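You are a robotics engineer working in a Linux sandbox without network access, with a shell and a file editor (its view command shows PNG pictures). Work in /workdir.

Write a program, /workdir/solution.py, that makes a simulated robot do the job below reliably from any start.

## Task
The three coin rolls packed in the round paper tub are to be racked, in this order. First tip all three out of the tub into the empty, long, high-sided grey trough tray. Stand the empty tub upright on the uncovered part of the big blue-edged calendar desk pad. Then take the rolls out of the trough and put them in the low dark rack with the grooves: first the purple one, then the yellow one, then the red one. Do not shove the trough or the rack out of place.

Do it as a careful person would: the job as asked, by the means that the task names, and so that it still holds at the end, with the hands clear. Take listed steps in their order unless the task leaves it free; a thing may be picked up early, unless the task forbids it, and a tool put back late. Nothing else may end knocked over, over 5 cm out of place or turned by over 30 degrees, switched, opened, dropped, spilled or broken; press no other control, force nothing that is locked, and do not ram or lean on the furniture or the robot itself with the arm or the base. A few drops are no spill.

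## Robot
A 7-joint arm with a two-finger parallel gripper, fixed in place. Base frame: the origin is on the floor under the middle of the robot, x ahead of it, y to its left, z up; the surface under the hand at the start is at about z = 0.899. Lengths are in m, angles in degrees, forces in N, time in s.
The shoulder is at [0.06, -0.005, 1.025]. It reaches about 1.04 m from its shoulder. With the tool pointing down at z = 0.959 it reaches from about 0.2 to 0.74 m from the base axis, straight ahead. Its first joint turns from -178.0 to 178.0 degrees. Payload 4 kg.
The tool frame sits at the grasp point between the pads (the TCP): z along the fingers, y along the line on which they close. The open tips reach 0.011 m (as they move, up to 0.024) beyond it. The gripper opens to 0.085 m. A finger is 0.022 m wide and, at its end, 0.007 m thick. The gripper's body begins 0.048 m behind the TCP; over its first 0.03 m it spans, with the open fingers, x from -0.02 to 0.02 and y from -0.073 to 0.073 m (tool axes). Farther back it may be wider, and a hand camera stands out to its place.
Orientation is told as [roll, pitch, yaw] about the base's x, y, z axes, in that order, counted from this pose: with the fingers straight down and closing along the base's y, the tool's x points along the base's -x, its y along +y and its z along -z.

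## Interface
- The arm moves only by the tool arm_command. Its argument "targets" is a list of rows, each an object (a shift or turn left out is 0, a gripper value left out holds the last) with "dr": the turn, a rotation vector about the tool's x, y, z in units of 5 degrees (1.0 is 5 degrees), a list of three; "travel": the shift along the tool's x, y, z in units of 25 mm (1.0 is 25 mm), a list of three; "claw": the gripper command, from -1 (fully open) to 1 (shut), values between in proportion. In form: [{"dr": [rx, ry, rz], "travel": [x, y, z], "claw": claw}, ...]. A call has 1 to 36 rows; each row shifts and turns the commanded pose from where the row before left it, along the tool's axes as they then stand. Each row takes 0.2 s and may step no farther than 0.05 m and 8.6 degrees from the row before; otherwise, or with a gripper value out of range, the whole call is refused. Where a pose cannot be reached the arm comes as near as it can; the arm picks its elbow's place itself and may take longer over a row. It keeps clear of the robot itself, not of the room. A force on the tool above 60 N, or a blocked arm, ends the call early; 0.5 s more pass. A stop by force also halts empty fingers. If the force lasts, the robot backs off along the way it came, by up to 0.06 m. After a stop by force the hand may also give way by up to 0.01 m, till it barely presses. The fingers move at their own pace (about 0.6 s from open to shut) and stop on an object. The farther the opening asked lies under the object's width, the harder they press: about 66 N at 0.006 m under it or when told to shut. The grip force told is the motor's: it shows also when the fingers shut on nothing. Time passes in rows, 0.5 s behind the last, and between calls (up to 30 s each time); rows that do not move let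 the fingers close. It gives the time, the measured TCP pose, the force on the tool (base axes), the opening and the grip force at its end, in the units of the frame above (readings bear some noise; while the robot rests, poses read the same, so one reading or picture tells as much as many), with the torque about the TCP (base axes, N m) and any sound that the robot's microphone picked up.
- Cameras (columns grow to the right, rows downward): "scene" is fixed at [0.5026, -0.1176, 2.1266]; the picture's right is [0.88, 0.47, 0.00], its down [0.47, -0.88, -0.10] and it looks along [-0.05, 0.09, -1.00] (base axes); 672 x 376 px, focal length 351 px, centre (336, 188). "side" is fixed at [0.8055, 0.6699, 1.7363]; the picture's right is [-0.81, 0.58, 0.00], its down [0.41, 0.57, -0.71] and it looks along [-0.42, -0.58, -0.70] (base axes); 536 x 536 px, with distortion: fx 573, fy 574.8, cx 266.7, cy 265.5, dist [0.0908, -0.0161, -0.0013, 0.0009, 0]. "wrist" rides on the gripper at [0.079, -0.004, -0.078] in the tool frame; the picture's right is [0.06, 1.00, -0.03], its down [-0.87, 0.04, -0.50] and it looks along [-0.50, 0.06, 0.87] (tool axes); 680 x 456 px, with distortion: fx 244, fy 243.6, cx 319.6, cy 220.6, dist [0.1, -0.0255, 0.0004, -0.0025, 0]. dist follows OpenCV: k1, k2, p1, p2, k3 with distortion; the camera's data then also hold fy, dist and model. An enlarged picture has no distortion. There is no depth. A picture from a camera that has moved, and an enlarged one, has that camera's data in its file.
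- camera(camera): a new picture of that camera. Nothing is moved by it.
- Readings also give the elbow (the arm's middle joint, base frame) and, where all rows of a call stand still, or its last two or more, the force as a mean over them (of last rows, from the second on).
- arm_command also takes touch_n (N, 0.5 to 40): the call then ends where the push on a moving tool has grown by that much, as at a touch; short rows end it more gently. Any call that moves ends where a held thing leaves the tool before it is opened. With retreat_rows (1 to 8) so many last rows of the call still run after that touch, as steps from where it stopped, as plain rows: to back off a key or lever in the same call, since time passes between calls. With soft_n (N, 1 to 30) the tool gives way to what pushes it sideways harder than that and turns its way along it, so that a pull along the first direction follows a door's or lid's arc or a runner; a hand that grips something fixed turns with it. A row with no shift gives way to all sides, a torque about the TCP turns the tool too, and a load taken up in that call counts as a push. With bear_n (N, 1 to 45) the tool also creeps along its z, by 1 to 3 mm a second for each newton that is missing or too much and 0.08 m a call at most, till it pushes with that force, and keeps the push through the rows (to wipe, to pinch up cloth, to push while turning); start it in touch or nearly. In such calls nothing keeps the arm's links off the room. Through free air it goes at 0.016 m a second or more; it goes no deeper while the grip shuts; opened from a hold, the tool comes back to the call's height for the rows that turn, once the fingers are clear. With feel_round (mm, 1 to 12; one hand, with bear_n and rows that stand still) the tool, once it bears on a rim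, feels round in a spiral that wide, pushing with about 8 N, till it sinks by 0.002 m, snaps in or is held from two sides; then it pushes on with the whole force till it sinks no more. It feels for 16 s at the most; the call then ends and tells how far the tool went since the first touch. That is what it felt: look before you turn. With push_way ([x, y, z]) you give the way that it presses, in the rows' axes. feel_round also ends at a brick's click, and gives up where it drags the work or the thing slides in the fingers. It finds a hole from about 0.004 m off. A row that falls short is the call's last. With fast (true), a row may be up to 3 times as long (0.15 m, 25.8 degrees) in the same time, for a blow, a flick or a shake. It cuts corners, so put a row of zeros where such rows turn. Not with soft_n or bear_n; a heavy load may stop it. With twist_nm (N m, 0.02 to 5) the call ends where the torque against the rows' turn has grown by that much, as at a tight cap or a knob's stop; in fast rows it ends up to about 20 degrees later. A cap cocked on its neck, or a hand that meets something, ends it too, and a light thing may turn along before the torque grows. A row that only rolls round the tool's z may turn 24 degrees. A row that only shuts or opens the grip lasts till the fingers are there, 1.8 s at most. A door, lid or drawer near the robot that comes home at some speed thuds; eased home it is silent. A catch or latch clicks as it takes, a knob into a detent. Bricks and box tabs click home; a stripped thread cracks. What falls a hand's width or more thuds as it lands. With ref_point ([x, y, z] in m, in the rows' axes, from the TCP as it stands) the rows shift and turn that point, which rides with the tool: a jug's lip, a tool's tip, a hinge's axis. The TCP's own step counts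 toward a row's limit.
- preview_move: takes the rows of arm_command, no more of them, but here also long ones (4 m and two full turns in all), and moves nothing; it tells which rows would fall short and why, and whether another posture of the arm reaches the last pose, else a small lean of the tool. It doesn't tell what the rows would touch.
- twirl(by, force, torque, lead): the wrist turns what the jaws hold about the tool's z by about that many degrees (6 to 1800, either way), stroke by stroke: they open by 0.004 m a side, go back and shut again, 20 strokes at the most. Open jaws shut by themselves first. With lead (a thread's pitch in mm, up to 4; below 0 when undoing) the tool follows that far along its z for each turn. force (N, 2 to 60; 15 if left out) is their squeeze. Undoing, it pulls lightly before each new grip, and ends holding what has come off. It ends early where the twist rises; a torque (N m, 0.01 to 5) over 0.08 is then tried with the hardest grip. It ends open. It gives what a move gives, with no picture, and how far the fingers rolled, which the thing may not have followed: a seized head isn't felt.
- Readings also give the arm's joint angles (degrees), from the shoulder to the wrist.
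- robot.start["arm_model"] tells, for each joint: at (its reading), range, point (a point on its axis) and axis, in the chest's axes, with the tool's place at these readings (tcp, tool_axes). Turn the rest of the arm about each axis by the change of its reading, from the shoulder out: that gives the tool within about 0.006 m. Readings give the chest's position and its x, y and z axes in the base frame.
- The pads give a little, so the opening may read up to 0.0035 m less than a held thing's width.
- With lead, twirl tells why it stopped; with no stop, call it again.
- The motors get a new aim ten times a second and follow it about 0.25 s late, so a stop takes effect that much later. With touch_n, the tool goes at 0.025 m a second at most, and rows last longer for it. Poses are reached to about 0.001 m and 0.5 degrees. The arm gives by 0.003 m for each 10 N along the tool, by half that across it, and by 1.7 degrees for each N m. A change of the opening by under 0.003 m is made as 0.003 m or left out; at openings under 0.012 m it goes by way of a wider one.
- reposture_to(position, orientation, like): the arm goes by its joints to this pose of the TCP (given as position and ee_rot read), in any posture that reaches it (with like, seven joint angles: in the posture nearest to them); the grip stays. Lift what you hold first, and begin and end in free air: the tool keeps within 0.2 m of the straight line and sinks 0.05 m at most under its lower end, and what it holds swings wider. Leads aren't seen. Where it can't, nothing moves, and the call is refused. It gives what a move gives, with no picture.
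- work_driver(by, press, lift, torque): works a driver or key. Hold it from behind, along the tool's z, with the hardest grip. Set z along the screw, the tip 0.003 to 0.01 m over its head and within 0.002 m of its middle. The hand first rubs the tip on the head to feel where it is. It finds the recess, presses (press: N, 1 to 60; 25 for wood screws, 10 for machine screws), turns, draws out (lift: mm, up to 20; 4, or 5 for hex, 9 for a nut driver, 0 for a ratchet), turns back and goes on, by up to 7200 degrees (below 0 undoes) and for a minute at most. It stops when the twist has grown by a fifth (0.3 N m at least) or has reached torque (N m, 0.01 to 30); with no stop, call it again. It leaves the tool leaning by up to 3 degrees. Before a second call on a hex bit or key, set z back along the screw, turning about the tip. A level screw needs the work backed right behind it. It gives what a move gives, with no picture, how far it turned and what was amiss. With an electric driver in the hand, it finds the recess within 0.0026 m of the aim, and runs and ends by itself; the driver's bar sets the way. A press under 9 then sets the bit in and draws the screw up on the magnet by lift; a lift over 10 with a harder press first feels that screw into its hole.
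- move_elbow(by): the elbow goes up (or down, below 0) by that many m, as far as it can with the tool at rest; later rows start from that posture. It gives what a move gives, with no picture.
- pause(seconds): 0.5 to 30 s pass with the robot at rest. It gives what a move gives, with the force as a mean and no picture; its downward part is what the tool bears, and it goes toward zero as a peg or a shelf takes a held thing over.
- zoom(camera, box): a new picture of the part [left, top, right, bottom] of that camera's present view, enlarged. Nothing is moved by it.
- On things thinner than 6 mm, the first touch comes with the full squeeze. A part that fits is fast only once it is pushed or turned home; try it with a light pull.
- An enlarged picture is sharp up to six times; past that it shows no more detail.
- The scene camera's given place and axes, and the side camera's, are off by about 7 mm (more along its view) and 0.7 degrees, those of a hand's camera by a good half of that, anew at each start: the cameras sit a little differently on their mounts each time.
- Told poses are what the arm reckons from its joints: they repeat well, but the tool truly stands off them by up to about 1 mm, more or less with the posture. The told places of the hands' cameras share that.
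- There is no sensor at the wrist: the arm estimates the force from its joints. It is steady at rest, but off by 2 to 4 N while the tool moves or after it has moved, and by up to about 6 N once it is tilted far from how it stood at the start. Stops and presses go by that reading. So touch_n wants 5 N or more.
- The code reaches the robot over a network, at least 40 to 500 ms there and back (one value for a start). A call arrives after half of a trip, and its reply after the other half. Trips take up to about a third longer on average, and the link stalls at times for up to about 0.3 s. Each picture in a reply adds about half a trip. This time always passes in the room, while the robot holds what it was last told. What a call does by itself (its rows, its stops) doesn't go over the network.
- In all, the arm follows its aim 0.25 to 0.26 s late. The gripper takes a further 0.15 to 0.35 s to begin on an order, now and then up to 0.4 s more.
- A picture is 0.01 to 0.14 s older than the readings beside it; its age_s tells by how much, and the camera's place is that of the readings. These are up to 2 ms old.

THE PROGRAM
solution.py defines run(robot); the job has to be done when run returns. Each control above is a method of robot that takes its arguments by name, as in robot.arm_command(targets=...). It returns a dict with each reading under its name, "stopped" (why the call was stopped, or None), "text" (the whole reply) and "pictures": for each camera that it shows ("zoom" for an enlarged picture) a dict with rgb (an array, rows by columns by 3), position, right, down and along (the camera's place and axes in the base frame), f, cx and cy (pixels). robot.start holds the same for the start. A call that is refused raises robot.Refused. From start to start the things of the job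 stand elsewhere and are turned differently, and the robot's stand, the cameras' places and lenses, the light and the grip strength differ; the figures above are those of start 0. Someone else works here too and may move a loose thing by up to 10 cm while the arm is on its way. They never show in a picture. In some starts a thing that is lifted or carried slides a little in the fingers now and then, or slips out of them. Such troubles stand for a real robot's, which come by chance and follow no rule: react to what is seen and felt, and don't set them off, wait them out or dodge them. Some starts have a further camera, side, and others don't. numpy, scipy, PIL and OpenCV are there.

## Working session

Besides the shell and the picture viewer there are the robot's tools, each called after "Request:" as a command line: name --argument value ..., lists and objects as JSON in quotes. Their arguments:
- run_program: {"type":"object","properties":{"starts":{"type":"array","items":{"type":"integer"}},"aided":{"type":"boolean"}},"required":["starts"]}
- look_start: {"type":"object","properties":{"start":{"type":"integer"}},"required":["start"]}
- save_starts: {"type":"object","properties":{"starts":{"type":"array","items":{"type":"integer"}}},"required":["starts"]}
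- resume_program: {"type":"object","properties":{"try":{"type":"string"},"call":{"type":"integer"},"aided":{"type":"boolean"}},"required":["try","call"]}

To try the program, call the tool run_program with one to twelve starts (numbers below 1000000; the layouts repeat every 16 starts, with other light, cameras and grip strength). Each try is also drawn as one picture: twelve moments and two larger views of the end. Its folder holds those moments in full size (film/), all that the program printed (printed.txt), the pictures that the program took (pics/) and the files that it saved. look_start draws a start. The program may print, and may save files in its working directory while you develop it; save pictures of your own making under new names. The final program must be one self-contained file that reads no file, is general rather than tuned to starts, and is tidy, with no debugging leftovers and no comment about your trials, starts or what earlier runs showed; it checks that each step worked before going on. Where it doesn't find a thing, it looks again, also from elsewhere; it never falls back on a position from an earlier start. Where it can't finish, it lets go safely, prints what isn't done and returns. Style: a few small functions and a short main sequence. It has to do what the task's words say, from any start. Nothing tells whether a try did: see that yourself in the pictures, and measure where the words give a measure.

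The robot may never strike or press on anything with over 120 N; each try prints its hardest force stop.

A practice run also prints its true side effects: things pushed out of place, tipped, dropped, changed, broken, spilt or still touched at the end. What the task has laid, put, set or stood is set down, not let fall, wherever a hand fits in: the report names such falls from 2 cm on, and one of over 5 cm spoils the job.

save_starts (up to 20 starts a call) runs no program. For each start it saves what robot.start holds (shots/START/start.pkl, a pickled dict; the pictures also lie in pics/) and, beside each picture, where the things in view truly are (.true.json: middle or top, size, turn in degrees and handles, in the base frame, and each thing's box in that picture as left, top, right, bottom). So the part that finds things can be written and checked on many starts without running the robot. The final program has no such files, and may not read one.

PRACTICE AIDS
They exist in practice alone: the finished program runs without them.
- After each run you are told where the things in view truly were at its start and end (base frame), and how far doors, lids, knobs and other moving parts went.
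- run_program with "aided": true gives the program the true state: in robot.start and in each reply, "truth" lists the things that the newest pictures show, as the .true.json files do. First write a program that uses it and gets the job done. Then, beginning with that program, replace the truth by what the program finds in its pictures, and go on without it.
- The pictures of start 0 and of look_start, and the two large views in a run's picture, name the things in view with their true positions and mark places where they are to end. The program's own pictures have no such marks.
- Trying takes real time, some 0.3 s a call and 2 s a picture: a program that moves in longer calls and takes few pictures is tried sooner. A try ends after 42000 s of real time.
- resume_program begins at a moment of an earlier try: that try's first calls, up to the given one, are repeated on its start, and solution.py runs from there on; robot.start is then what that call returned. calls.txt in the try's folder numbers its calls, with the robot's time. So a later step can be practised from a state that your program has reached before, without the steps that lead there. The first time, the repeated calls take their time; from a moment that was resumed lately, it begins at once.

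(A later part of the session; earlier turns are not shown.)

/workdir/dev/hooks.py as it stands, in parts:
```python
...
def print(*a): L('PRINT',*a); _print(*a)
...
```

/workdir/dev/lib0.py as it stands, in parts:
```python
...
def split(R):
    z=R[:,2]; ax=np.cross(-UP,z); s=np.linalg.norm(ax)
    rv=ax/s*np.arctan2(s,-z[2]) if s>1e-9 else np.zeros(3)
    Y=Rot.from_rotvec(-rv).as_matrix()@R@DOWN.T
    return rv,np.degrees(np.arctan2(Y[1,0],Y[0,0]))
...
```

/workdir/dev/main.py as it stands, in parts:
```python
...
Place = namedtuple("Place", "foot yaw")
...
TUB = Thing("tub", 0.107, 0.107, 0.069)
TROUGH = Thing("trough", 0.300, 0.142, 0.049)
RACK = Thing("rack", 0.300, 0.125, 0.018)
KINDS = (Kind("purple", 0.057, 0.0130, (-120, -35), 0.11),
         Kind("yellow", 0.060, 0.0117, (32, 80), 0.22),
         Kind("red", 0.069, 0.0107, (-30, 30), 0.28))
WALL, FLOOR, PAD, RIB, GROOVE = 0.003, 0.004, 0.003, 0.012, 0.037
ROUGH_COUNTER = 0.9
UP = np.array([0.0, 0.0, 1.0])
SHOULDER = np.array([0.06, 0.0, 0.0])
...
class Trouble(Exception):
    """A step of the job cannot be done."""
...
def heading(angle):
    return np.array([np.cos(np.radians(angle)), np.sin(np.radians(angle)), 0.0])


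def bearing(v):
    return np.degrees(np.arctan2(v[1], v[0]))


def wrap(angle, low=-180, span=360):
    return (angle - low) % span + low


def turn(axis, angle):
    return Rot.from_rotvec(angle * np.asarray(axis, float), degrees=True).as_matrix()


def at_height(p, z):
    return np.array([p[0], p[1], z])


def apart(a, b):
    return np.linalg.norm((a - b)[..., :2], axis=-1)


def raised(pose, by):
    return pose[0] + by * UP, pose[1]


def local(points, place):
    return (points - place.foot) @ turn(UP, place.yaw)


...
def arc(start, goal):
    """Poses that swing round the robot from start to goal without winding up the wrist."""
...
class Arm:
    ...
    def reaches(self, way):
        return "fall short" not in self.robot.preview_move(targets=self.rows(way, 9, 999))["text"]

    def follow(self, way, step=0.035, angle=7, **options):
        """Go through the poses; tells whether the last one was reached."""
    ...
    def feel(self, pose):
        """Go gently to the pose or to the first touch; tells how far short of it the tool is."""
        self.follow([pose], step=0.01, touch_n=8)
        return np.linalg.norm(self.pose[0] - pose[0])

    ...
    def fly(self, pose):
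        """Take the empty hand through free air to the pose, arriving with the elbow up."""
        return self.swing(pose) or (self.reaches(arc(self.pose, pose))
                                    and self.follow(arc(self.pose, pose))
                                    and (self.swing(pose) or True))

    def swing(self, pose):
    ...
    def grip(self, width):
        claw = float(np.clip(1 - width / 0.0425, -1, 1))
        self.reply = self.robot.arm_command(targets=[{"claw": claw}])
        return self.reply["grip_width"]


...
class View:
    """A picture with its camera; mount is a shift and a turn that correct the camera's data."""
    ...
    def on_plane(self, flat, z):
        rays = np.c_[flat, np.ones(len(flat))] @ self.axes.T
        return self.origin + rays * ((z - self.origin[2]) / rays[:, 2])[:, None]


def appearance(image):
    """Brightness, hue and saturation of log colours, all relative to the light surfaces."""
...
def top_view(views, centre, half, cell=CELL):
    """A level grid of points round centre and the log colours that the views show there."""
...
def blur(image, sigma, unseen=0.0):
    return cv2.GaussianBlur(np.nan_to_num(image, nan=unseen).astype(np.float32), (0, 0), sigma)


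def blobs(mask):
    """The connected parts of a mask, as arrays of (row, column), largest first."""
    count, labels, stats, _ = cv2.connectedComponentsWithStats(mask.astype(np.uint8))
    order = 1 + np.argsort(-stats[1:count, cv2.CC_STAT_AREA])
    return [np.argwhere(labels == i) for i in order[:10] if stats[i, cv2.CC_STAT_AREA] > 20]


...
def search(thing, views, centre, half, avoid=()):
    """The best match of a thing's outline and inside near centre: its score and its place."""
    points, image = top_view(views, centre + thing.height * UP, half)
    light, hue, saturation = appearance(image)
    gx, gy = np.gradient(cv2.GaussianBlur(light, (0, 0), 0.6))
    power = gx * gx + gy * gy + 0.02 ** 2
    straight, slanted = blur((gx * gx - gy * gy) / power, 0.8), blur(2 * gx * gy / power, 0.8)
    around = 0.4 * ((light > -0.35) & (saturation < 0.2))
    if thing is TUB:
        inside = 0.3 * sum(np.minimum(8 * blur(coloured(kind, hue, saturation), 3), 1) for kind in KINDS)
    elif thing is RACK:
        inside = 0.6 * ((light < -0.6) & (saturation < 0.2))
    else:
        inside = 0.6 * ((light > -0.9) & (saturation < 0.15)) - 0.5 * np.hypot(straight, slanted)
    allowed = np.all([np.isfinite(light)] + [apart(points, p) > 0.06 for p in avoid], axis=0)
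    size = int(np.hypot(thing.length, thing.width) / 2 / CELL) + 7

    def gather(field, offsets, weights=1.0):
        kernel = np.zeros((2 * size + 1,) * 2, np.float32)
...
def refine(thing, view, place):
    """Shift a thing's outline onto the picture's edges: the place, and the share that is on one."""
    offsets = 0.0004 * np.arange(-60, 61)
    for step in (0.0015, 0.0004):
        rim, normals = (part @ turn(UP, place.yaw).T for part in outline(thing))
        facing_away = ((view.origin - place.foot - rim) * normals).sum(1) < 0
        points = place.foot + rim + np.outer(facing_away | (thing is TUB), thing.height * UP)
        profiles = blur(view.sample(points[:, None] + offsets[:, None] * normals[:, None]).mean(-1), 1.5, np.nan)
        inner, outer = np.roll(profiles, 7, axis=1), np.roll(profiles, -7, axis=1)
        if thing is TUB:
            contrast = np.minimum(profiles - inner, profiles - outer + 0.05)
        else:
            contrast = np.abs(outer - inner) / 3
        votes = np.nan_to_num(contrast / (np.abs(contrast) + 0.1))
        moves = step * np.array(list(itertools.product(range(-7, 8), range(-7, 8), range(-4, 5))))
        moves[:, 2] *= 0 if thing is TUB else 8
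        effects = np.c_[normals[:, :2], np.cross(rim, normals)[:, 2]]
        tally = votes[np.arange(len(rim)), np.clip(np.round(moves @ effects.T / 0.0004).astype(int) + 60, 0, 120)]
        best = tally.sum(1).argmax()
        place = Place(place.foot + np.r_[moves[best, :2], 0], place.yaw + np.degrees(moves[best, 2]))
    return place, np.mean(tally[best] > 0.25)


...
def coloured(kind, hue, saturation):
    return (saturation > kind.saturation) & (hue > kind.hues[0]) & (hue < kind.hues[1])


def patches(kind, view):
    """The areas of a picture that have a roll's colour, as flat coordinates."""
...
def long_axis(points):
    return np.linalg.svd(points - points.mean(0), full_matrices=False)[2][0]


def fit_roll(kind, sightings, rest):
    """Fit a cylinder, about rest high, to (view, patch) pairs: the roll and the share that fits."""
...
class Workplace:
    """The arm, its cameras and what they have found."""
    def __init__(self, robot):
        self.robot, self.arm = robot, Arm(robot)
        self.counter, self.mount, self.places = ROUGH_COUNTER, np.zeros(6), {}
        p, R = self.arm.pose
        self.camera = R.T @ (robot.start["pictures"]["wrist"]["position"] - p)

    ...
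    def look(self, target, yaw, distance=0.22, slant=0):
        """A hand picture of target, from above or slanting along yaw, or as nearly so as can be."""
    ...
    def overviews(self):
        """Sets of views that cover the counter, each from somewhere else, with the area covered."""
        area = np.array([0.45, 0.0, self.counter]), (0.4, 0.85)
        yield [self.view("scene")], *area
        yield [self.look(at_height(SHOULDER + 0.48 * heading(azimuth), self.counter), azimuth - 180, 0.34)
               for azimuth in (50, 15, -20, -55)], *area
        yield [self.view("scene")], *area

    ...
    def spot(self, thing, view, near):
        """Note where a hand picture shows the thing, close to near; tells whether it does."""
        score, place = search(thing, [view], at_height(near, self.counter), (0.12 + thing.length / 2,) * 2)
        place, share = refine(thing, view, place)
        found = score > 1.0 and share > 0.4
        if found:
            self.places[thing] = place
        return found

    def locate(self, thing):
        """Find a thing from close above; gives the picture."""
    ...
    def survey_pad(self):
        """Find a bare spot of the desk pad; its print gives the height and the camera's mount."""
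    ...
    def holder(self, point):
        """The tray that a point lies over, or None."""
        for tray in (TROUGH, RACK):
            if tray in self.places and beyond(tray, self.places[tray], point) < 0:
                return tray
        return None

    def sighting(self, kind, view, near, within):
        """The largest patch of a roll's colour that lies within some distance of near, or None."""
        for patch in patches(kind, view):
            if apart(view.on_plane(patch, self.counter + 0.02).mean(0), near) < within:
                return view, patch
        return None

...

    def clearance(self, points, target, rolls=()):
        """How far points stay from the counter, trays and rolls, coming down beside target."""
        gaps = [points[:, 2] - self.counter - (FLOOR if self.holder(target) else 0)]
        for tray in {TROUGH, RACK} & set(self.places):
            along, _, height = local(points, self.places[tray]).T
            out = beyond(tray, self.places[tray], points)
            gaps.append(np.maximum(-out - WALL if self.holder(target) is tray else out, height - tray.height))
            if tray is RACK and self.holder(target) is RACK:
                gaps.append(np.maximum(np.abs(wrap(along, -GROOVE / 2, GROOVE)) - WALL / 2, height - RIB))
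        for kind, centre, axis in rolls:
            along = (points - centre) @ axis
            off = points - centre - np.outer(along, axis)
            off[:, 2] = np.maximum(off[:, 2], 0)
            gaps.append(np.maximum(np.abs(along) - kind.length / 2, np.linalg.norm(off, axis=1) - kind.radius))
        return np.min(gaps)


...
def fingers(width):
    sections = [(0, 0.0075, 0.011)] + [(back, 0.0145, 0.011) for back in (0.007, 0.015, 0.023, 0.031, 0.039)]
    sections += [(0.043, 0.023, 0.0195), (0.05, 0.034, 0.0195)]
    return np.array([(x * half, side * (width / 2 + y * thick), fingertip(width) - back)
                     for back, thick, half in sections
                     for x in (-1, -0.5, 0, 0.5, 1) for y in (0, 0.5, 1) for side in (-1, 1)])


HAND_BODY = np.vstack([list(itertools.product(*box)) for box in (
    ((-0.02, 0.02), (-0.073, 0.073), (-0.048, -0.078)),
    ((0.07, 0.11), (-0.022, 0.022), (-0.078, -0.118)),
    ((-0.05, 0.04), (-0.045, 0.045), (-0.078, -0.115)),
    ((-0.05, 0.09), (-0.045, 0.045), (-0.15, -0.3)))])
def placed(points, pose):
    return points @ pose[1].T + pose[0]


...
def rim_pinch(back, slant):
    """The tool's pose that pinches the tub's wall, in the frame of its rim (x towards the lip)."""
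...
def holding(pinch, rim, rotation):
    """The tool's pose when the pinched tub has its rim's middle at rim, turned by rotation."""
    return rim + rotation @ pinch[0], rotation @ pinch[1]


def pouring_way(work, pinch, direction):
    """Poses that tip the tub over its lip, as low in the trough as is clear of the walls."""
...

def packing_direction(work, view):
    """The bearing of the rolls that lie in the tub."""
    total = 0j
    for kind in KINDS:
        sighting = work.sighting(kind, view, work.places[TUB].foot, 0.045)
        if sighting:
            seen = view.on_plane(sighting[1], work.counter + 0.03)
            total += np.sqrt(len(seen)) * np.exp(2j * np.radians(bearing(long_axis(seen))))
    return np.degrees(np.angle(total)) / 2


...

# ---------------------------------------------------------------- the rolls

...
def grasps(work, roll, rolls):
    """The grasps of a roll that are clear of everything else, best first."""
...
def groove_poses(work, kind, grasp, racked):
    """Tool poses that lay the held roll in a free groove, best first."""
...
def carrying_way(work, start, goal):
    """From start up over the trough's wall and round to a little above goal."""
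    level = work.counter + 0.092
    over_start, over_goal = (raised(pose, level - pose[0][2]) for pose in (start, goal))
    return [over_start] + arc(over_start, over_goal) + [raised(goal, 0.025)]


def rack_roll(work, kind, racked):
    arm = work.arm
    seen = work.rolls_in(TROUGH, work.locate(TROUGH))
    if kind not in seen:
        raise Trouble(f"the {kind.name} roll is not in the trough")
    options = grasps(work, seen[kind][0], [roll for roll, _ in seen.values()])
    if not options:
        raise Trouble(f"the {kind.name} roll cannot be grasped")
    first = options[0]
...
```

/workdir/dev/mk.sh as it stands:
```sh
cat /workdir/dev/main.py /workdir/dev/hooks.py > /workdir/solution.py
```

```bash
cd /workdir/dev; python3 - <<'E'
s=open('main.py').read()
s=s.replace("contrast = np.minimum(profiles - inner, profiles - outer + 0.05)","contrast = np.minimum(profiles - inner, profiles - outer + 0.05).clip(0)")
s=s.replace("votes = np.nan_to_num(contrast / (np.abs(contrast) + 0.1))","votes = np.nan_to_num(contrast / (contrast + 0.1))")
s=s.replace("""        return self.swing(pose) or (self.reaches(arc(self.pose, pose))
                                    and self.follow(arc(self.pose, pose))
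                                    and (self.swing(pose) or True))
""","""        way = arc(self.pose, pose)
        return self.swing(pose) or self.reaches(way) and self.follow(way)
""")
s=s.replace("""        inside = 0.3 * sum(np.minimum(8 * blur(coloured(kind, hue, saturation), 3), 1) for kind in KINDS)
""","""        inside = sum(np.minimum(8 * blur(coloured(kind, hue, saturation), 3), 1) for kind in KINDS)
        inside *= 0.05 if views[0].on_hand else 0.3
""")
s=s.replace("found = score > 1.0 and share > 0.4","found = share > 0.35 if thing is TUB else score > 1.1 and share > 0.55")
a=s.index("    def sighting(self"); b=s.index("    def clearance(self")
s=s[:a]+'''    def rest(self, kind, point):
        """The height of the middle of a roll that lies flat at point."""
        return self.counter + kind.radius + (FLOOR if self.holder(point) else 0)

    def sighting(self, kind, view, near, within):
        """The largest patch of a roll's colour that lies within some distance of near, or None."""
        for patch in patches(kind, view):
            if apart(view.on_plane(patch, self.counter + 0.02).mean(0), near) < within:
                return view, patch
        return None

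    def note_rolls(self, view, near):
        """Note the rolls that a picture shows in the same tray as near, or else close to it."""
        tray, sightings = self.holder(near), {}
        for kind in KINDS:
            for patch in patches(kind, view):
                where = view.on_plane(patch, self.counter + 0.02).mean(0)
                if self.holder(where) is tray and (tray or apart(where, near) < 0.08):
                    roll, share = fit_roll(kind, [(view, patch)], self.rest(kind, where))
                    if share > (0.3 if tray else 0.75):
                        self.rolls[kind], sightings[kind] = roll, (view, patch)
                        break
        return sightings

    def roll_guesses(self, kind):
        """Where a roll last was, the two trays, then wherever its colour has newly appeared."""
        if kind in self.rolls:
            yield self.rolls[kind].centre
        yield self.places[TROUGH].foot
        yield self.places[RACK].foot
        for views, centre, half in self.overviews():
            (points, now), (_, before) = (top_view(v, centre + 0.02 * UP, half) for v in (views, [self.first_view]))
            old = blur(coloured(kind, *appearance(before)[1:]), 2 + 4 * views[0].on_hand) > 0.05
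            for blob in blobs(coloured(kind, *appearance(now)[1:]) & ~old)[:3]:
                yield points[tuple(blob.T)].mean(0)

    def find_roll(self, kind):
        """Look until a roll is seen; gives the sightings of it and its neighbours."""
        for guess in self.roll_guesses(kind):
            tray = self.holder(guess)
            view = self.locate(tray) if tray else self.look(guess, bearing(guess - SHOULDER) - 180)
            sightings = self.note_rolls(view, self.places[tray].foot if tray else guess)
            if kind in sightings:
                return sightings
        raise Trouble(f"the {kind.name} roll was not found")

    def is_racked(self, kind):
        roll, rack = self.rolls[kind], self.places[RACK]
        return (self.holder(roll.centre) is RACK and abs(roll.axis @ heading(rack.yaw)) < 0.2
                and abs(local(roll.centre, rack)[1]) < 0.035 and roll.centre[2] < self.rest(kind, roll.centre) + 0.008)

'''+s[b:]
s=s.replace("""        self.counter, self.mount, self.places = ROUGH_COUNTER, np.zeros(6), {}
""","""        self.counter, self.mount, self.places, self.rolls = ROUGH_COUNTER, np.zeros(6), {}, {}
        self.first_view = View(robot.start["pictures"]["scene"], on_hand=False)
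""")
a=s.index("def packing_direction"); b=s.index("# ---------------------------------------------------------------- the rolls")
s=s[:a]+'''def packing(work, view):
    """The bearing of the rolls that lie in the tub, or None if it is empty."""
    total = 0j
    for kind in KINDS:
        sighting = work.sighting(kind, view, work.places[TUB].foot, 0.04)
        if sighting:
            seen = view.on_plane(sighting[1], work.counter + 0.03)
            total += np.sqrt(len(seen)) * np.exp(2j * np.radians(bearing(long_axis(seen))))
    return np.degrees(np.angle(total)) / 2 if total else None


def tub_plans(work, spot, packed):
    """Ways to handle the tub, best first: the pinching pose, the pour and the standing pose."""
    foot = work.places[TUB].foot
    azimuth = bearing(foot - SHOULDER)
    facing = azimuth - 20 if packed is None else wrap(packed + 90, azimuth - 110, 180)
    for flip, (back, slant), veer in itertools.product((0, 180), ((35, 40), (35, 47), (25, 50), (35, 28)), (0, -10)):
        pinch = rim_pinch(back, slant)
        pose = holding(pinch, foot + TUB.height * UP, turn(UP, facing + flip))
        if work.clearance(placed(np.vstack([fingers(0.021), HAND_BODY]), pose), foot) > 0.003:
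            pour = [] if packed is None else pouring_way(work, pinch, wrap(work.places[TROUGH].yaw, -150, 90) + veer)
            yield pose, pour, holding(pinch, spot + TUB.height * UP, turn(UP, bearing(spot - SHOULDER) - 45))


def take_tub(work, spot, packed):
    """Pinch the tub's wall in a way that lets the rest be done; gives that plan, or None."""
    arm, foot = work.arm, work.places[TUB].foot
    arm.grip(0.021)
    for pose, pour, stand in tub_plans(work, spot, packed):
        lifted = raised(pose, 0.061)
        way = [pose, lifted] + arc(lifted, (pour or [stand])[0]) + pour[1:]
        if arm.fly(raised(pose, 0.08)) and arm.reaches(way):
            break
    else:
        raise Trouble("the tub cannot be handled where it stands")
    place, share = refine(TUB, work.view(), work.places[TUB])
    if share < 0.3 or apart(place.foot, foot) > 0.008:
        return None
    arm.follow([(pose[0] + 0.04 * UP + 0.1 * at_height(pose[0] - foot, 0), pose[1])])
    if arm.feel(pose) > 0.004 or arm.grip(0) < 0.002:
        return None
    return pour, stand


def tip_out(arm, pour):
    """Tip the held tub out and bring it upright again; tells whether it is still held."""
    return (arm.follow(arc(arm.pose, pour[0]), step=0.025, angle=6) and arm.follow(pour[1:6], angle=5)
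            and arm.follow(pour[6:], step=0.008, angle=1.5)
            and arm.follow([raised(pour[-1], 0.04), raised(pour[3], 0.04), pour[0]]))


def empty_and_stand_tub(work, spot):
    arm = work.arm
    work.locate(TROUGH)
    for _ in range(6):
        packed = packing(work, work.locate(TUB))
        if packed is None and apart(work.places[TUB].foot, spot) < 0.04:
            return
        plan = take_tub(work, spot, packed)
        if plan and arm.follow([raised(arm.pose, 0.061)], step=0.015):
            pour, stand = plan
            if ((not pour or tip_out(arm, pour))
                    and arm.follow(arc(arm.pose, raised(stand, 0.06)) + [raised(stand, 0.025)])):
                arm.feel(raised(stand, -0.004))
                work.places[TUB] = Place(at_height(spot, work.counter), 0)
        arm.grip(0.018)
    raise Trouble("the tub could not be emptied and stood on the pad")


'''+s[b:]
a=s.index("def rack_roll(")
s=s[:a]+'''def plan_pick(work, kind, sightings):
    """Hover over a roll, fit it again from there, and give the grasps that suit the hover pose."""
    options = grasps(work, work.rolls[kind], work.rolls.values())
    if not options:
        raise Trouble(f"the {kind.name} roll cannot be grasped")
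    first = options[0]
    work.arm.grip(first.opening)
    if not work.arm.fly(raised(first.pose, 0.09)):
        raise Trouble(f"the {kind.name} roll is out of reach")
    view = work.view()
    for other, sighting in sightings.items():
        centre = work.rolls[other].centre
        second = work.sighting(other, view, centre, 0.03)
        roll, share = fit_roll(other, [sighting, second], work.rest(other, centre)) if second else (None, 0)
        if share > 0.5:
            work.rolls[other] = roll
        elif other is kind:
            return []
    return [grasp for grasp in grasps(work, work.rolls[kind], work.rolls.values())
            if grasp.pose[1][:, 1] @ first.pose[1][:, 1] > 0.9]


def move_roll(work, kind, grasp):
    arm = work.arm
    others = [roll for roll in work.rolls.values() if roll.kind is not kind]
    for goal in groove_poses(work, kind, grasp, others)[:25]:
        if arm.reaches([grasp.pose] + carrying_way(work, grasp.pose, goal) + [goal]):
            break
    else:
        raise Trouble("no groove is within reach")
    arm.grip(grasp.opening)
    arm.follow([raised(grasp.pose, 0.055)])
    if arm.feel(grasp.pose) < 0.004 and abs(arm.grip(0) - grasp.width) < 0.005:
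        way = carrying_way(work, arm.pose, goal)
        if arm.follow(way[:1], step=0.015) and arm.follow(way[1:], step=0.03):
            arm.feel(raised(goal, -0.002))
            work.rolls[kind] = work.rolls[kind]._replace(centre=placed(grasp.held, arm.pose))
    arm.grip(grasp.width + 0.01)


def rack_roll(work, kind):
    for _ in range(7):
        sightings = work.find_roll(kind)
        if work.is_racked(kind):
            return
        options = plan_pick(work, kind, sightings)
        if options:
            move_roll(work, kind, options[0])
    raise Trouble(f"the {kind.name} roll could not be racked")


def run(robot):
    work = Workplace(robot)
    try:
        empty_and_stand_tub(work, work.survey_pad())
        work.locate(RACK)
        for kind in KINDS:
            rack_roll(work, kind)
    except Trouble as trouble:
        print("Not done:", trouble)
'''
open('main.py','w').write(s)
E
cat > sm.py <<'E'
import sys,glob,re
for d in sorted(glob.glob(f'/workdir/runs/{sys.argv[1]}*')):
    print('==',d.split('/')[-1]); seen=set(); worst={}; ref=0; pv=0; qm=0
    for l in open(d+'/log.txt'):
        l=l.rstrip().replace('np.float64','').replace('array','')
        m=re.search(r'E (refine|search|roll) (\w+) (?:(\d) )?([\d.]+)(?: err \[([^\]]*)\])?',l)
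        if m:
            e=max(abs(float(x)) for x in m[5].split()) if m[5] else 0
            if m[1]=='search': continue
            k=m[2] if m[1]=='refine' else 'roll'+m[3]; w=worst.setdefault(k,[0,9]); w[0]=max(w[0],e); w[1]=min(w[1],float(m[4]))
            if e>5 and k!='roll1' or e>8: print(l[:120])
            continue
        if 'E grasps' in l:
            k=l.split()[3]
            if k in seen and 'None' not in l: continue
            seen.add(k); print((l if k=='purple' or 'None' in l else l.split('in trough')[0]).replace("'",'').replace('  ',' ')[:210]); continue
        if 'refused' in l: ref+=1; continue
        if 'preview' in l: pv+=1; continue
        if 'STOP' in l and 'as much as was asked' in l: continue
        if re.search('STOP|moved|PRINT|CRASH|calib|hook|sound',l): print(re.sub(r' q \[[^\]]*\]','',l)[:200])
        if 'real' in l: print(l,'refused',ref,'previews',pv,{k:(round(v[0],1),v[1]) for k,v in worst.items()})
E
sh mk.sh
```

```text
(no output)
```

Request:
run_program --starts '[18,26,28]' --aided true

```text
start 18: the program ran to its end; ended at 164 s after 85 calls; force stops 0; side effects: none; picture: runs/017_start18/film.png
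truly, at the start (base frame, m): paper tub middle [0.537, 0.134, 0.925], turned -85.0 degrees; narrow tray middle [0.483, -0.114, 0.914], turned 5.0 degrees; desk pad top [0.545, 0.324, 0.893], turned -89.0 degrees; two euro coin roll middle [0.551, 0.135, 0.907], turned 95.0 degrees; coin roll tray middle [0.496, -0.624, 0.899], turned 108.0 degrees; one euro coin roll middle [0.524, 0.132, 0.906], turned 95.0 degrees; five cent coin roll middle [0.535, 0.133, 0.925], turned -85.0 degrees; player card middle [0.63, -0.094, 0.938], turned -79.0 degrees; player card middle [0.666, -0.087, 0.938], turned -79.0 degrees; ok key middle [0.68, 0.039, 0.923], slid to -0.0 (shut 0.0, open 0.002); pay out key middle [0.679, 0.091, 0.923], slid to -0.0 (shut 0.0, open 0.002); player card middle [0.701, -0.08, 0.938], turned -79.0 degrees; plus ten key middle [0.718, 0.039, 0.923], slid to -0.0 (shut 0.0, open 0.002); plus five key middle [0.717, 0.091, 0.923], slid to -0.0 (shut 0.0, open 0.002); card rack middle [0.699, -0.081, 0.903], turned -79.0 degrees; zero key middle [0.653, -0.183, 0.909], slid to -0.0 (shut 0.0, open 0.002)
truly, at the end (base frame, m): paper tub middle [0.568, 0.322, 0.928], turned -108.0 degrees; narrow tray middle [0.483, -0.114, 0.914], turned 5.0 degrees; desk pad top [0.545, 0.324, 0.893], turned -89.0 degrees; two euro coin roll middle [0.455, -0.5, 0.907], turned 18.0 degrees; coin roll tray middle [0.496, -0.624, 0.899], turned 108.0 degrees; one euro coin roll middle [0.469, -0.25, 0.906], turned 4.0 degrees; five cent coin roll middle [0.469, -0.218, 0.905], turned 176.0 degrees; player card middle [0.63, -0.094, 0.938], turned -79.0 degrees; player card middle [0.666, -0.087, 0.938], turned -79.0 degrees; zero key middle [0.653, -0.183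, 0.909], slid to -0.0 (shut 0.0, open 0.002); comma key middle [0.653, -0.211, 0.909], slid to -0.0 (shut 0.0, open 0.002); equals key middle [0.653, -0.239, 0.909], slid to -0.0 (shut 0.0, open 0.002); one key middle [0.679, -0.183, 0.909], slid to -0.0 (shut 0.0, open 0.002); player card middle [0.701, -0.08, 0.938], turned -79.0 degrees; two key middle [0.679, -0.211, 0.909], slid to -0.0 (shut 0.0, open 0.002); plus key middle [0.653, -0.267, 0.909], slid to -0.0 (shut 0.0, open 0.002)
truly, parts that move: ok key slides from 0 (shut) to 2 (open) mm: -0 at the start, -0 to -0 on the way, -0 at the end; pay out key slides from 0 (shut) to 2 (open) mm: -0 at the start, -0 to -0 on the way, -0 at the end; plus ten key slides from 0 (shut) to 2 (open) mm: -0 at the start, -0 to -0 on the way, -0 at the end; plus five key slides from 0 (shut) to 2 (open) mm: -0 at the start, -0 to -0 on the way, -0 at the end; zero key slides from 0 (shut) to 2 (open) mm: -0 at the start, -0 to -0 on the way, -0 at the end; comma key slides from 0 (shut) to 2 (open) mm: -0 at the start, -0 to -0 on the way, -0 at the end; equals key slides from 0 (shut) to 2 (open) mm: -0 at the start, -0 to -0 on the way, -0 at the end; one key slides from 0 (shut) to 2 (open) mm: -0 at the start, -0 to -0 on the way, -0 at the end
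Not done: the yellow roll cannot be grasped

start 26: the program ran to its end; ended at 340 s after 125 calls; force stops 0; side effects: none; picture: runs/017_start26/film.png
truly, at the start (base frame, m): paper tub middle [0.452, 0.166, 0.943], turned -73.0 degrees; narrow tray middle [0.393, -0.018, 0.933], turned 100.0 degrees; desk pad top [0.446, 0.344, 0.912], turned -85.0 degrees; two euro coin roll middle [0.465, 0.17, 0.925], turned 107.0 degrees; coin roll tray middle [0.486, -0.384, 0.918], turned -81.0 degrees; one euro coin roll middle [0.438, 0.161, 0.924], turned 107.0 degrees; five cent coin roll middle [0.449, 0.165, 0.943], turned -73.0 degrees; player card middle [0.598, -0.045, 0.956], turned -85.0 degrees; ok key middle [0.604, 0.072, 0.942], slid to -0.0 (shut 0.0, open 0.002); player card middle [0.634, -0.042, 0.956], turned -85.0 degrees; pay out key middle [0.599, 0.123, 0.942], slid to -0.0 (shut 0.0, open 0.002); plus ten key middle [0.642, 0.075, 0.942], slid to -0.0 (shut 0.0, open 0.002); zero key middle [0.605, -0.149, 0.928], slid to -0.0 (shut 0.0, open 0.002); player card middle [0.67, -0.039, 0.956], turned -85.0 degrees; plus five key middle [0.637, 0.127, 0.942], slid to -0.0 (shut 0.0, open 0.002); comma key middle [0.609, -0.177, 0.928], slid to -0.0 (shut 0.0, open 0.002)
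truly, at the end (base frame, m): paper tub middle [0.416, 0.344, 0.946], turned -107.0 degrees; narrow tray middle [0.391, -0.009, 0.933], turned 101.0 degrees; desk pad top [0.446, 0.344, 0.912], turned -85.0 degrees; two euro coin roll middle [0.483, -0.363, 0.926], turned 9.0 degrees; coin roll tray middle [0.486, -0.384, 0.918], turned -81.0 degrees; one euro coin roll middle [0.478, -0.327, 0.925], turned 9.0 degrees; five cent coin roll middle [0.472, -0.297, 0.924], turned -171.0 degrees; ten euro banknote middle [0.642, -0.299, 0.913], its own corners [[0.583, -0.34, 0.913], [0.709, -0.325, 0.913], [0.701, -0.259, 0.913], [0.575, -0.274, 0.913]], 100% lying open; plus key middle [0.615, -0.232, 0.928], slid to -0.0 (shut 0.0, open 0.002); equals key middle [0.612, -0.204, 0.928], slid to -0.0 (shut 0.0, open 0.002); minus key middle [0.641, -0.229, 0.928], slid to -0.0 (shut 0.0, open 0.002); comma key middle [0.609, -0.177, 0.928], slid to -0.0 (shut 0.0, open 0.002); three key middle [0.638, -0.201, 0.928], slid to -0.0 (shut 0.0, open 0.002); times key middle [0.667, -0.226, 0.928], slid to -0.0 (shut 0.0, open 0.002); two key middle [0.635, -0.174, 0.928], slid to -0.0 (shut 0.0, open 0.002); zero key middle [0.605, -0.149, 0.928], slid to -0.0 (shut 0.0, open 0.002)
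truly, parts that move: ok key slides from 0 (shut) to 2 (open) mm: -0 at the start, -0 to -0 on the way, -0 at the end; pay out key slides from 0 (shut) to 2 (open) mm: -0 at the start, -0 to -0 on the way, -0 at the end; plus ten key slides from 0 (shut) to 2 (open) mm: -0 at the start, -0 to -0 on the way, -0 at the end; zero key slides from 0 (shut) to 2 (open) mm: -0 at the start, -0 to -0 on the way, -0 at the end; plus five key slides from 0 (shut) to 2 (open) mm: -0 at the start, -0 to -0 on the way, -0 at the end; comma key slides from 0 (shut) to 2 (open) mm: -0 at the start, -0 to -0 on the way, -0 at the end; one key slides from 0 (shut) to 2 (open) mm: -0 at the start, -0 to -0 on the way, -0 at the end; equals key slides from 0 (shut) to 2 (open) mm: -0 at the start, -0 to -0 on the way, -0 at the end

start 28: the program ran to its end; ended at 226 s after 98 calls; force stops 0; side effects: none; picture: runs/017_start28/film.png
truly, at the start (base frame, m): paper tub middle [0.495, 0.183, 0.935], turned -68.0 degrees; narrow tray middle [0.42, -0.083, 0.925], turned 91.0 degrees; desk pad top [0.482, 0.368, 0.903], turned -86.0 degrees; two euro coin roll middle [0.508, 0.189, 0.917], turned 112.0 degrees; coin roll tray middle [0.503, -0.555, 0.909], turned -75.0 degrees; one euro coin roll middle [0.479, 0.176, 0.916], turned 108.0 degrees; five cent coin roll middle [0.492, 0.173, 0.937], turned 129.0 degrees; pay out key middle [0.629, 0.143, 0.933], slid to -0.0 (shut 0.0, open 0.002); ok key middle [0.633, 0.091, 0.933], slid to -0.0 (shut 0.0, open 0.002); plus five key middle [0.667, 0.146, 0.933], slid to -0.0 (shut 0.0, open 0.002); plus ten key middle [0.671, 0.094, 0.933], slid to -0.0 (shut 0.0, open 0.002); player card middle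 [0.621, -0.009, 0.948], turned -91.0 degrees; desk pad middle [0.511, 0.545, 0.902], turned -86.0 degrees; card terminal middle [0.699, 0.122, 0.928], turned -86.0 degrees; player card middle [0.657, -0.01, 0.948], turned -91.0 degrees
truly, at the end (base frame, m): paper tub middle [0.476, 0.396, 0.938], turned -103.0 degrees; narrow tray middle [0.418, -0.092, 0.925], turned 91.0 degrees; desk pad top [0.482, 0.368, 0.903], turned -86.0 degrees; two euro coin roll middle [0.469, -0.428, 0.918], turned 15.0 degrees; coin roll tray middle [0.503, -0.555, 0.909], turned -75.0 degrees; one euro coin roll middle [0.48, -0.465, 0.916], turned 15.0 degrees; five cent coin roll middle [0.488, -0.502, 0.915], turned -165.0 degrees; bell button middle [0.668, -0.697, 0.96], slid to -0.0 (shut 0.0, open 0.005); receipt pad middle [0.686, -0.547, 0.903], turned -62.0 degrees; desk bell middle [0.668, -0.697, 0.926], turned -86.0 degrees; rubber stamp middle [0.806, -0.583, 0.939], turned -78.0 degrees; ten euro banknote middle [0.66, -0.281, 0.905], its own corners [[0.6, -0.32, 0.904], [0.727, -0.308, 0.904], [0.72, -0.242, 0.904], [0.594, -0.253, 0.904]], 100% lying open; ink pad middle [0.798, -0.699, 0.908], turned -86.0 degrees; plus key middle [0.624, -0.216, 0.919], slid to -0.0 (shut 0.0, open 0.002); minus key middle [0.65, -0.214, 0.919], slid to -0.0 (shut 0.0, open 0.002); banknote tray middle [0.733, -0.276, 0.907], turned -86.0 degrees
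truly, parts that move: pay out key slides from 0 (shut) to 2 (open) mm: -0 at the start, -0 to -0 on the way, -0 at the end; ok key slides from 0 (shut) to 2 (open) mm: -0 at the start, -0 to -0 on the way, -0 at the end; plus five key slides from 0 (shut) to 2 (open) mm: -0 at the start, -0 to -0 on the way, -0 at the end; plus ten key slides from 0 (shut) to 2 (open) mm: -0 at the start, -0 to -0 on the way, -0 at the end; zero key slides from 0 (shut) to 2 (open) mm: -0 at the start, -0 to -0 on the way, -0 at the end; comma key slides from 0 (shut) to 2 (open) mm: -0 at the start, -0 to -0 on the way, -0 at the end; equals key slides from 0 (shut) to 2 (open) mm: -0 at the start, -0 to -0 on the way, -0 at the end; plus key slides from 0 (shut) to 2 (open) mm: -0 at the start, -0 to -0 on the way, -0 at the end
```

```bash
cd /workdir/dev; python3 sm.py 017
```

```text
== 017_start18
 22.5 E calib ((0.6), ([-3. , -0.1, -7.1, -0.2, -0.1, -0. ]))
 88.4 E refine tub 0.15 err [ 169.8 -392.3]
 92.0 E refine tub 0.22 err [ 8.  11.6]
124.7 E grasps purple 610 (end, open 14, held, ([ 0. , 0. , 13.8]), lean 1, wrist -75) in trough [(p, [-33, 9, 17], 80), (y, [-138, 27, 15], 90), (r, [-105, 24, 11], 81)]
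163.3 E grasps yellow 0 None in trough [(p, [-383, 67, 22], 102), (y, [-137, 27, 15], 89), (r, [-104, 25, 12], 81)]
163.3 PRINT Not done: the yellow roll cannot be grasped
163.3 real 215 refused 7 previews 8 {'trough': (1.4, 0.97), 'tub': (392.3, 0.15), 'rack': (1.3, 1.0), 'roll1': (6.0, 0.86), 'roll2': (1.8, 0.96)}
== 017_start26
 25.2 E calib ((1.5), ([ 0.3, -1.4, -2.5,  0.3, -0.1,  0.4]))
 74.3     moved trough [0.393, -0.018, 0.933] -> [0.392, -0.039, 0.933] yaw 97.0 tilt 0
 79.1     moved trough [0.392, -0.039, 0.933] -> [0.392, -0.016, 0.933] yaw 100.0 tilt 0
 84.8     moved trough [0.392, -0.016, 0.933] -> [0.391, -0.009, 0.933] yaw 101.0 tilt 0
 92.8     moved tub [0.382, 0.026, 1.006] -> [0.454, 0.291, 0.946] yaw -107.0 tilt 0
 92.8   #27 arm_co 14 [0.4013, 0.3185, 1.0367] w 0.0 F [0.9, 1.3, -2.9] STOP stopped in row 13: the held thing left the tool; the commanded pose is now the measured one
 99.9 E refine tub 0.19 err [  8.3 -41.3]
112.2 E refine tub 0.17 err [ 255.3 -340.7]
129.7 E refine tub 0.46 err [7.  2.9]
143.1 E refine tub 0.23 err [ 16.6 -27.5]
155.5 E refine tub 0.22 err [ 287.3 -396.3]
160.2 E refine tub 0.24 err [ 378.1 -520.8]
200.4 E grasps purple 208 (end, open 14, held, ([ 0. , 0. , 16.8]), lean 0, wrist 93) in trough [(p, [-8, 53, 15], 180), (y, [-10, -29, 14], 0), (r, [-28, -54, 8], 180)]
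250.9 E grasps yellow 382 (end, open 14, held, ([-3. , 0. , 13.1]), lean 2, wrist 108) 
300.7 E grasps red 8 (end, open 14, held, ([-6. , 0. , 13.8]), lean 0, wrist 112) 
338.9 real 354 refused 5 previews 5 {'trough': (2.0, 0.86), 'tub': (520.8, 0.17), 'rack': (0.3, 1.0), 'roll1': (7.6, 1.0), 'roll2': (3.2, 0.78)}
== 017_start28
 32.3 E calib ((0.4), ([ 0.7, -4. ,  6.8, -0. ,  0.3, -0.2]))
 77.5     moved trough [0.42, -0.083, 0.925] -> [0.418, -0.088, 0.925] yaw 91.0 tilt 0
 87.2     moved trough [0.418, -0.088, 0.925] -> [0.418, -0.092, 0.925] yaw 91.0 tilt 0
124.9 E grasps purple 522 (end, open 14, held, ([ 0. , 0. , 13.8]), lean 1, wrist -73) in trough [(p, [1, -10, 16], 179), (y, [3, 22, 15], 0), (r, [-7, -59, 13], 180)]
161.3 E grasps yellow 542 (end, open 14, held, ([ 0. , 0. , 13.1]), lean 0, wrist -78) 
197.3 E grasps red 32 (end, open 14, held, ([ 6. , 0. , 13.8]), lean 0, wrist -67) 
225.8 real 265 refused 1 previews 2 {'trough': (1.7, 0.88), 'tub': (1.7, 0.59), 'rack': (1.1, 1.0), 'roll1': (5.4, 1.0), 'roll2': (1.2, 0.78)}
```

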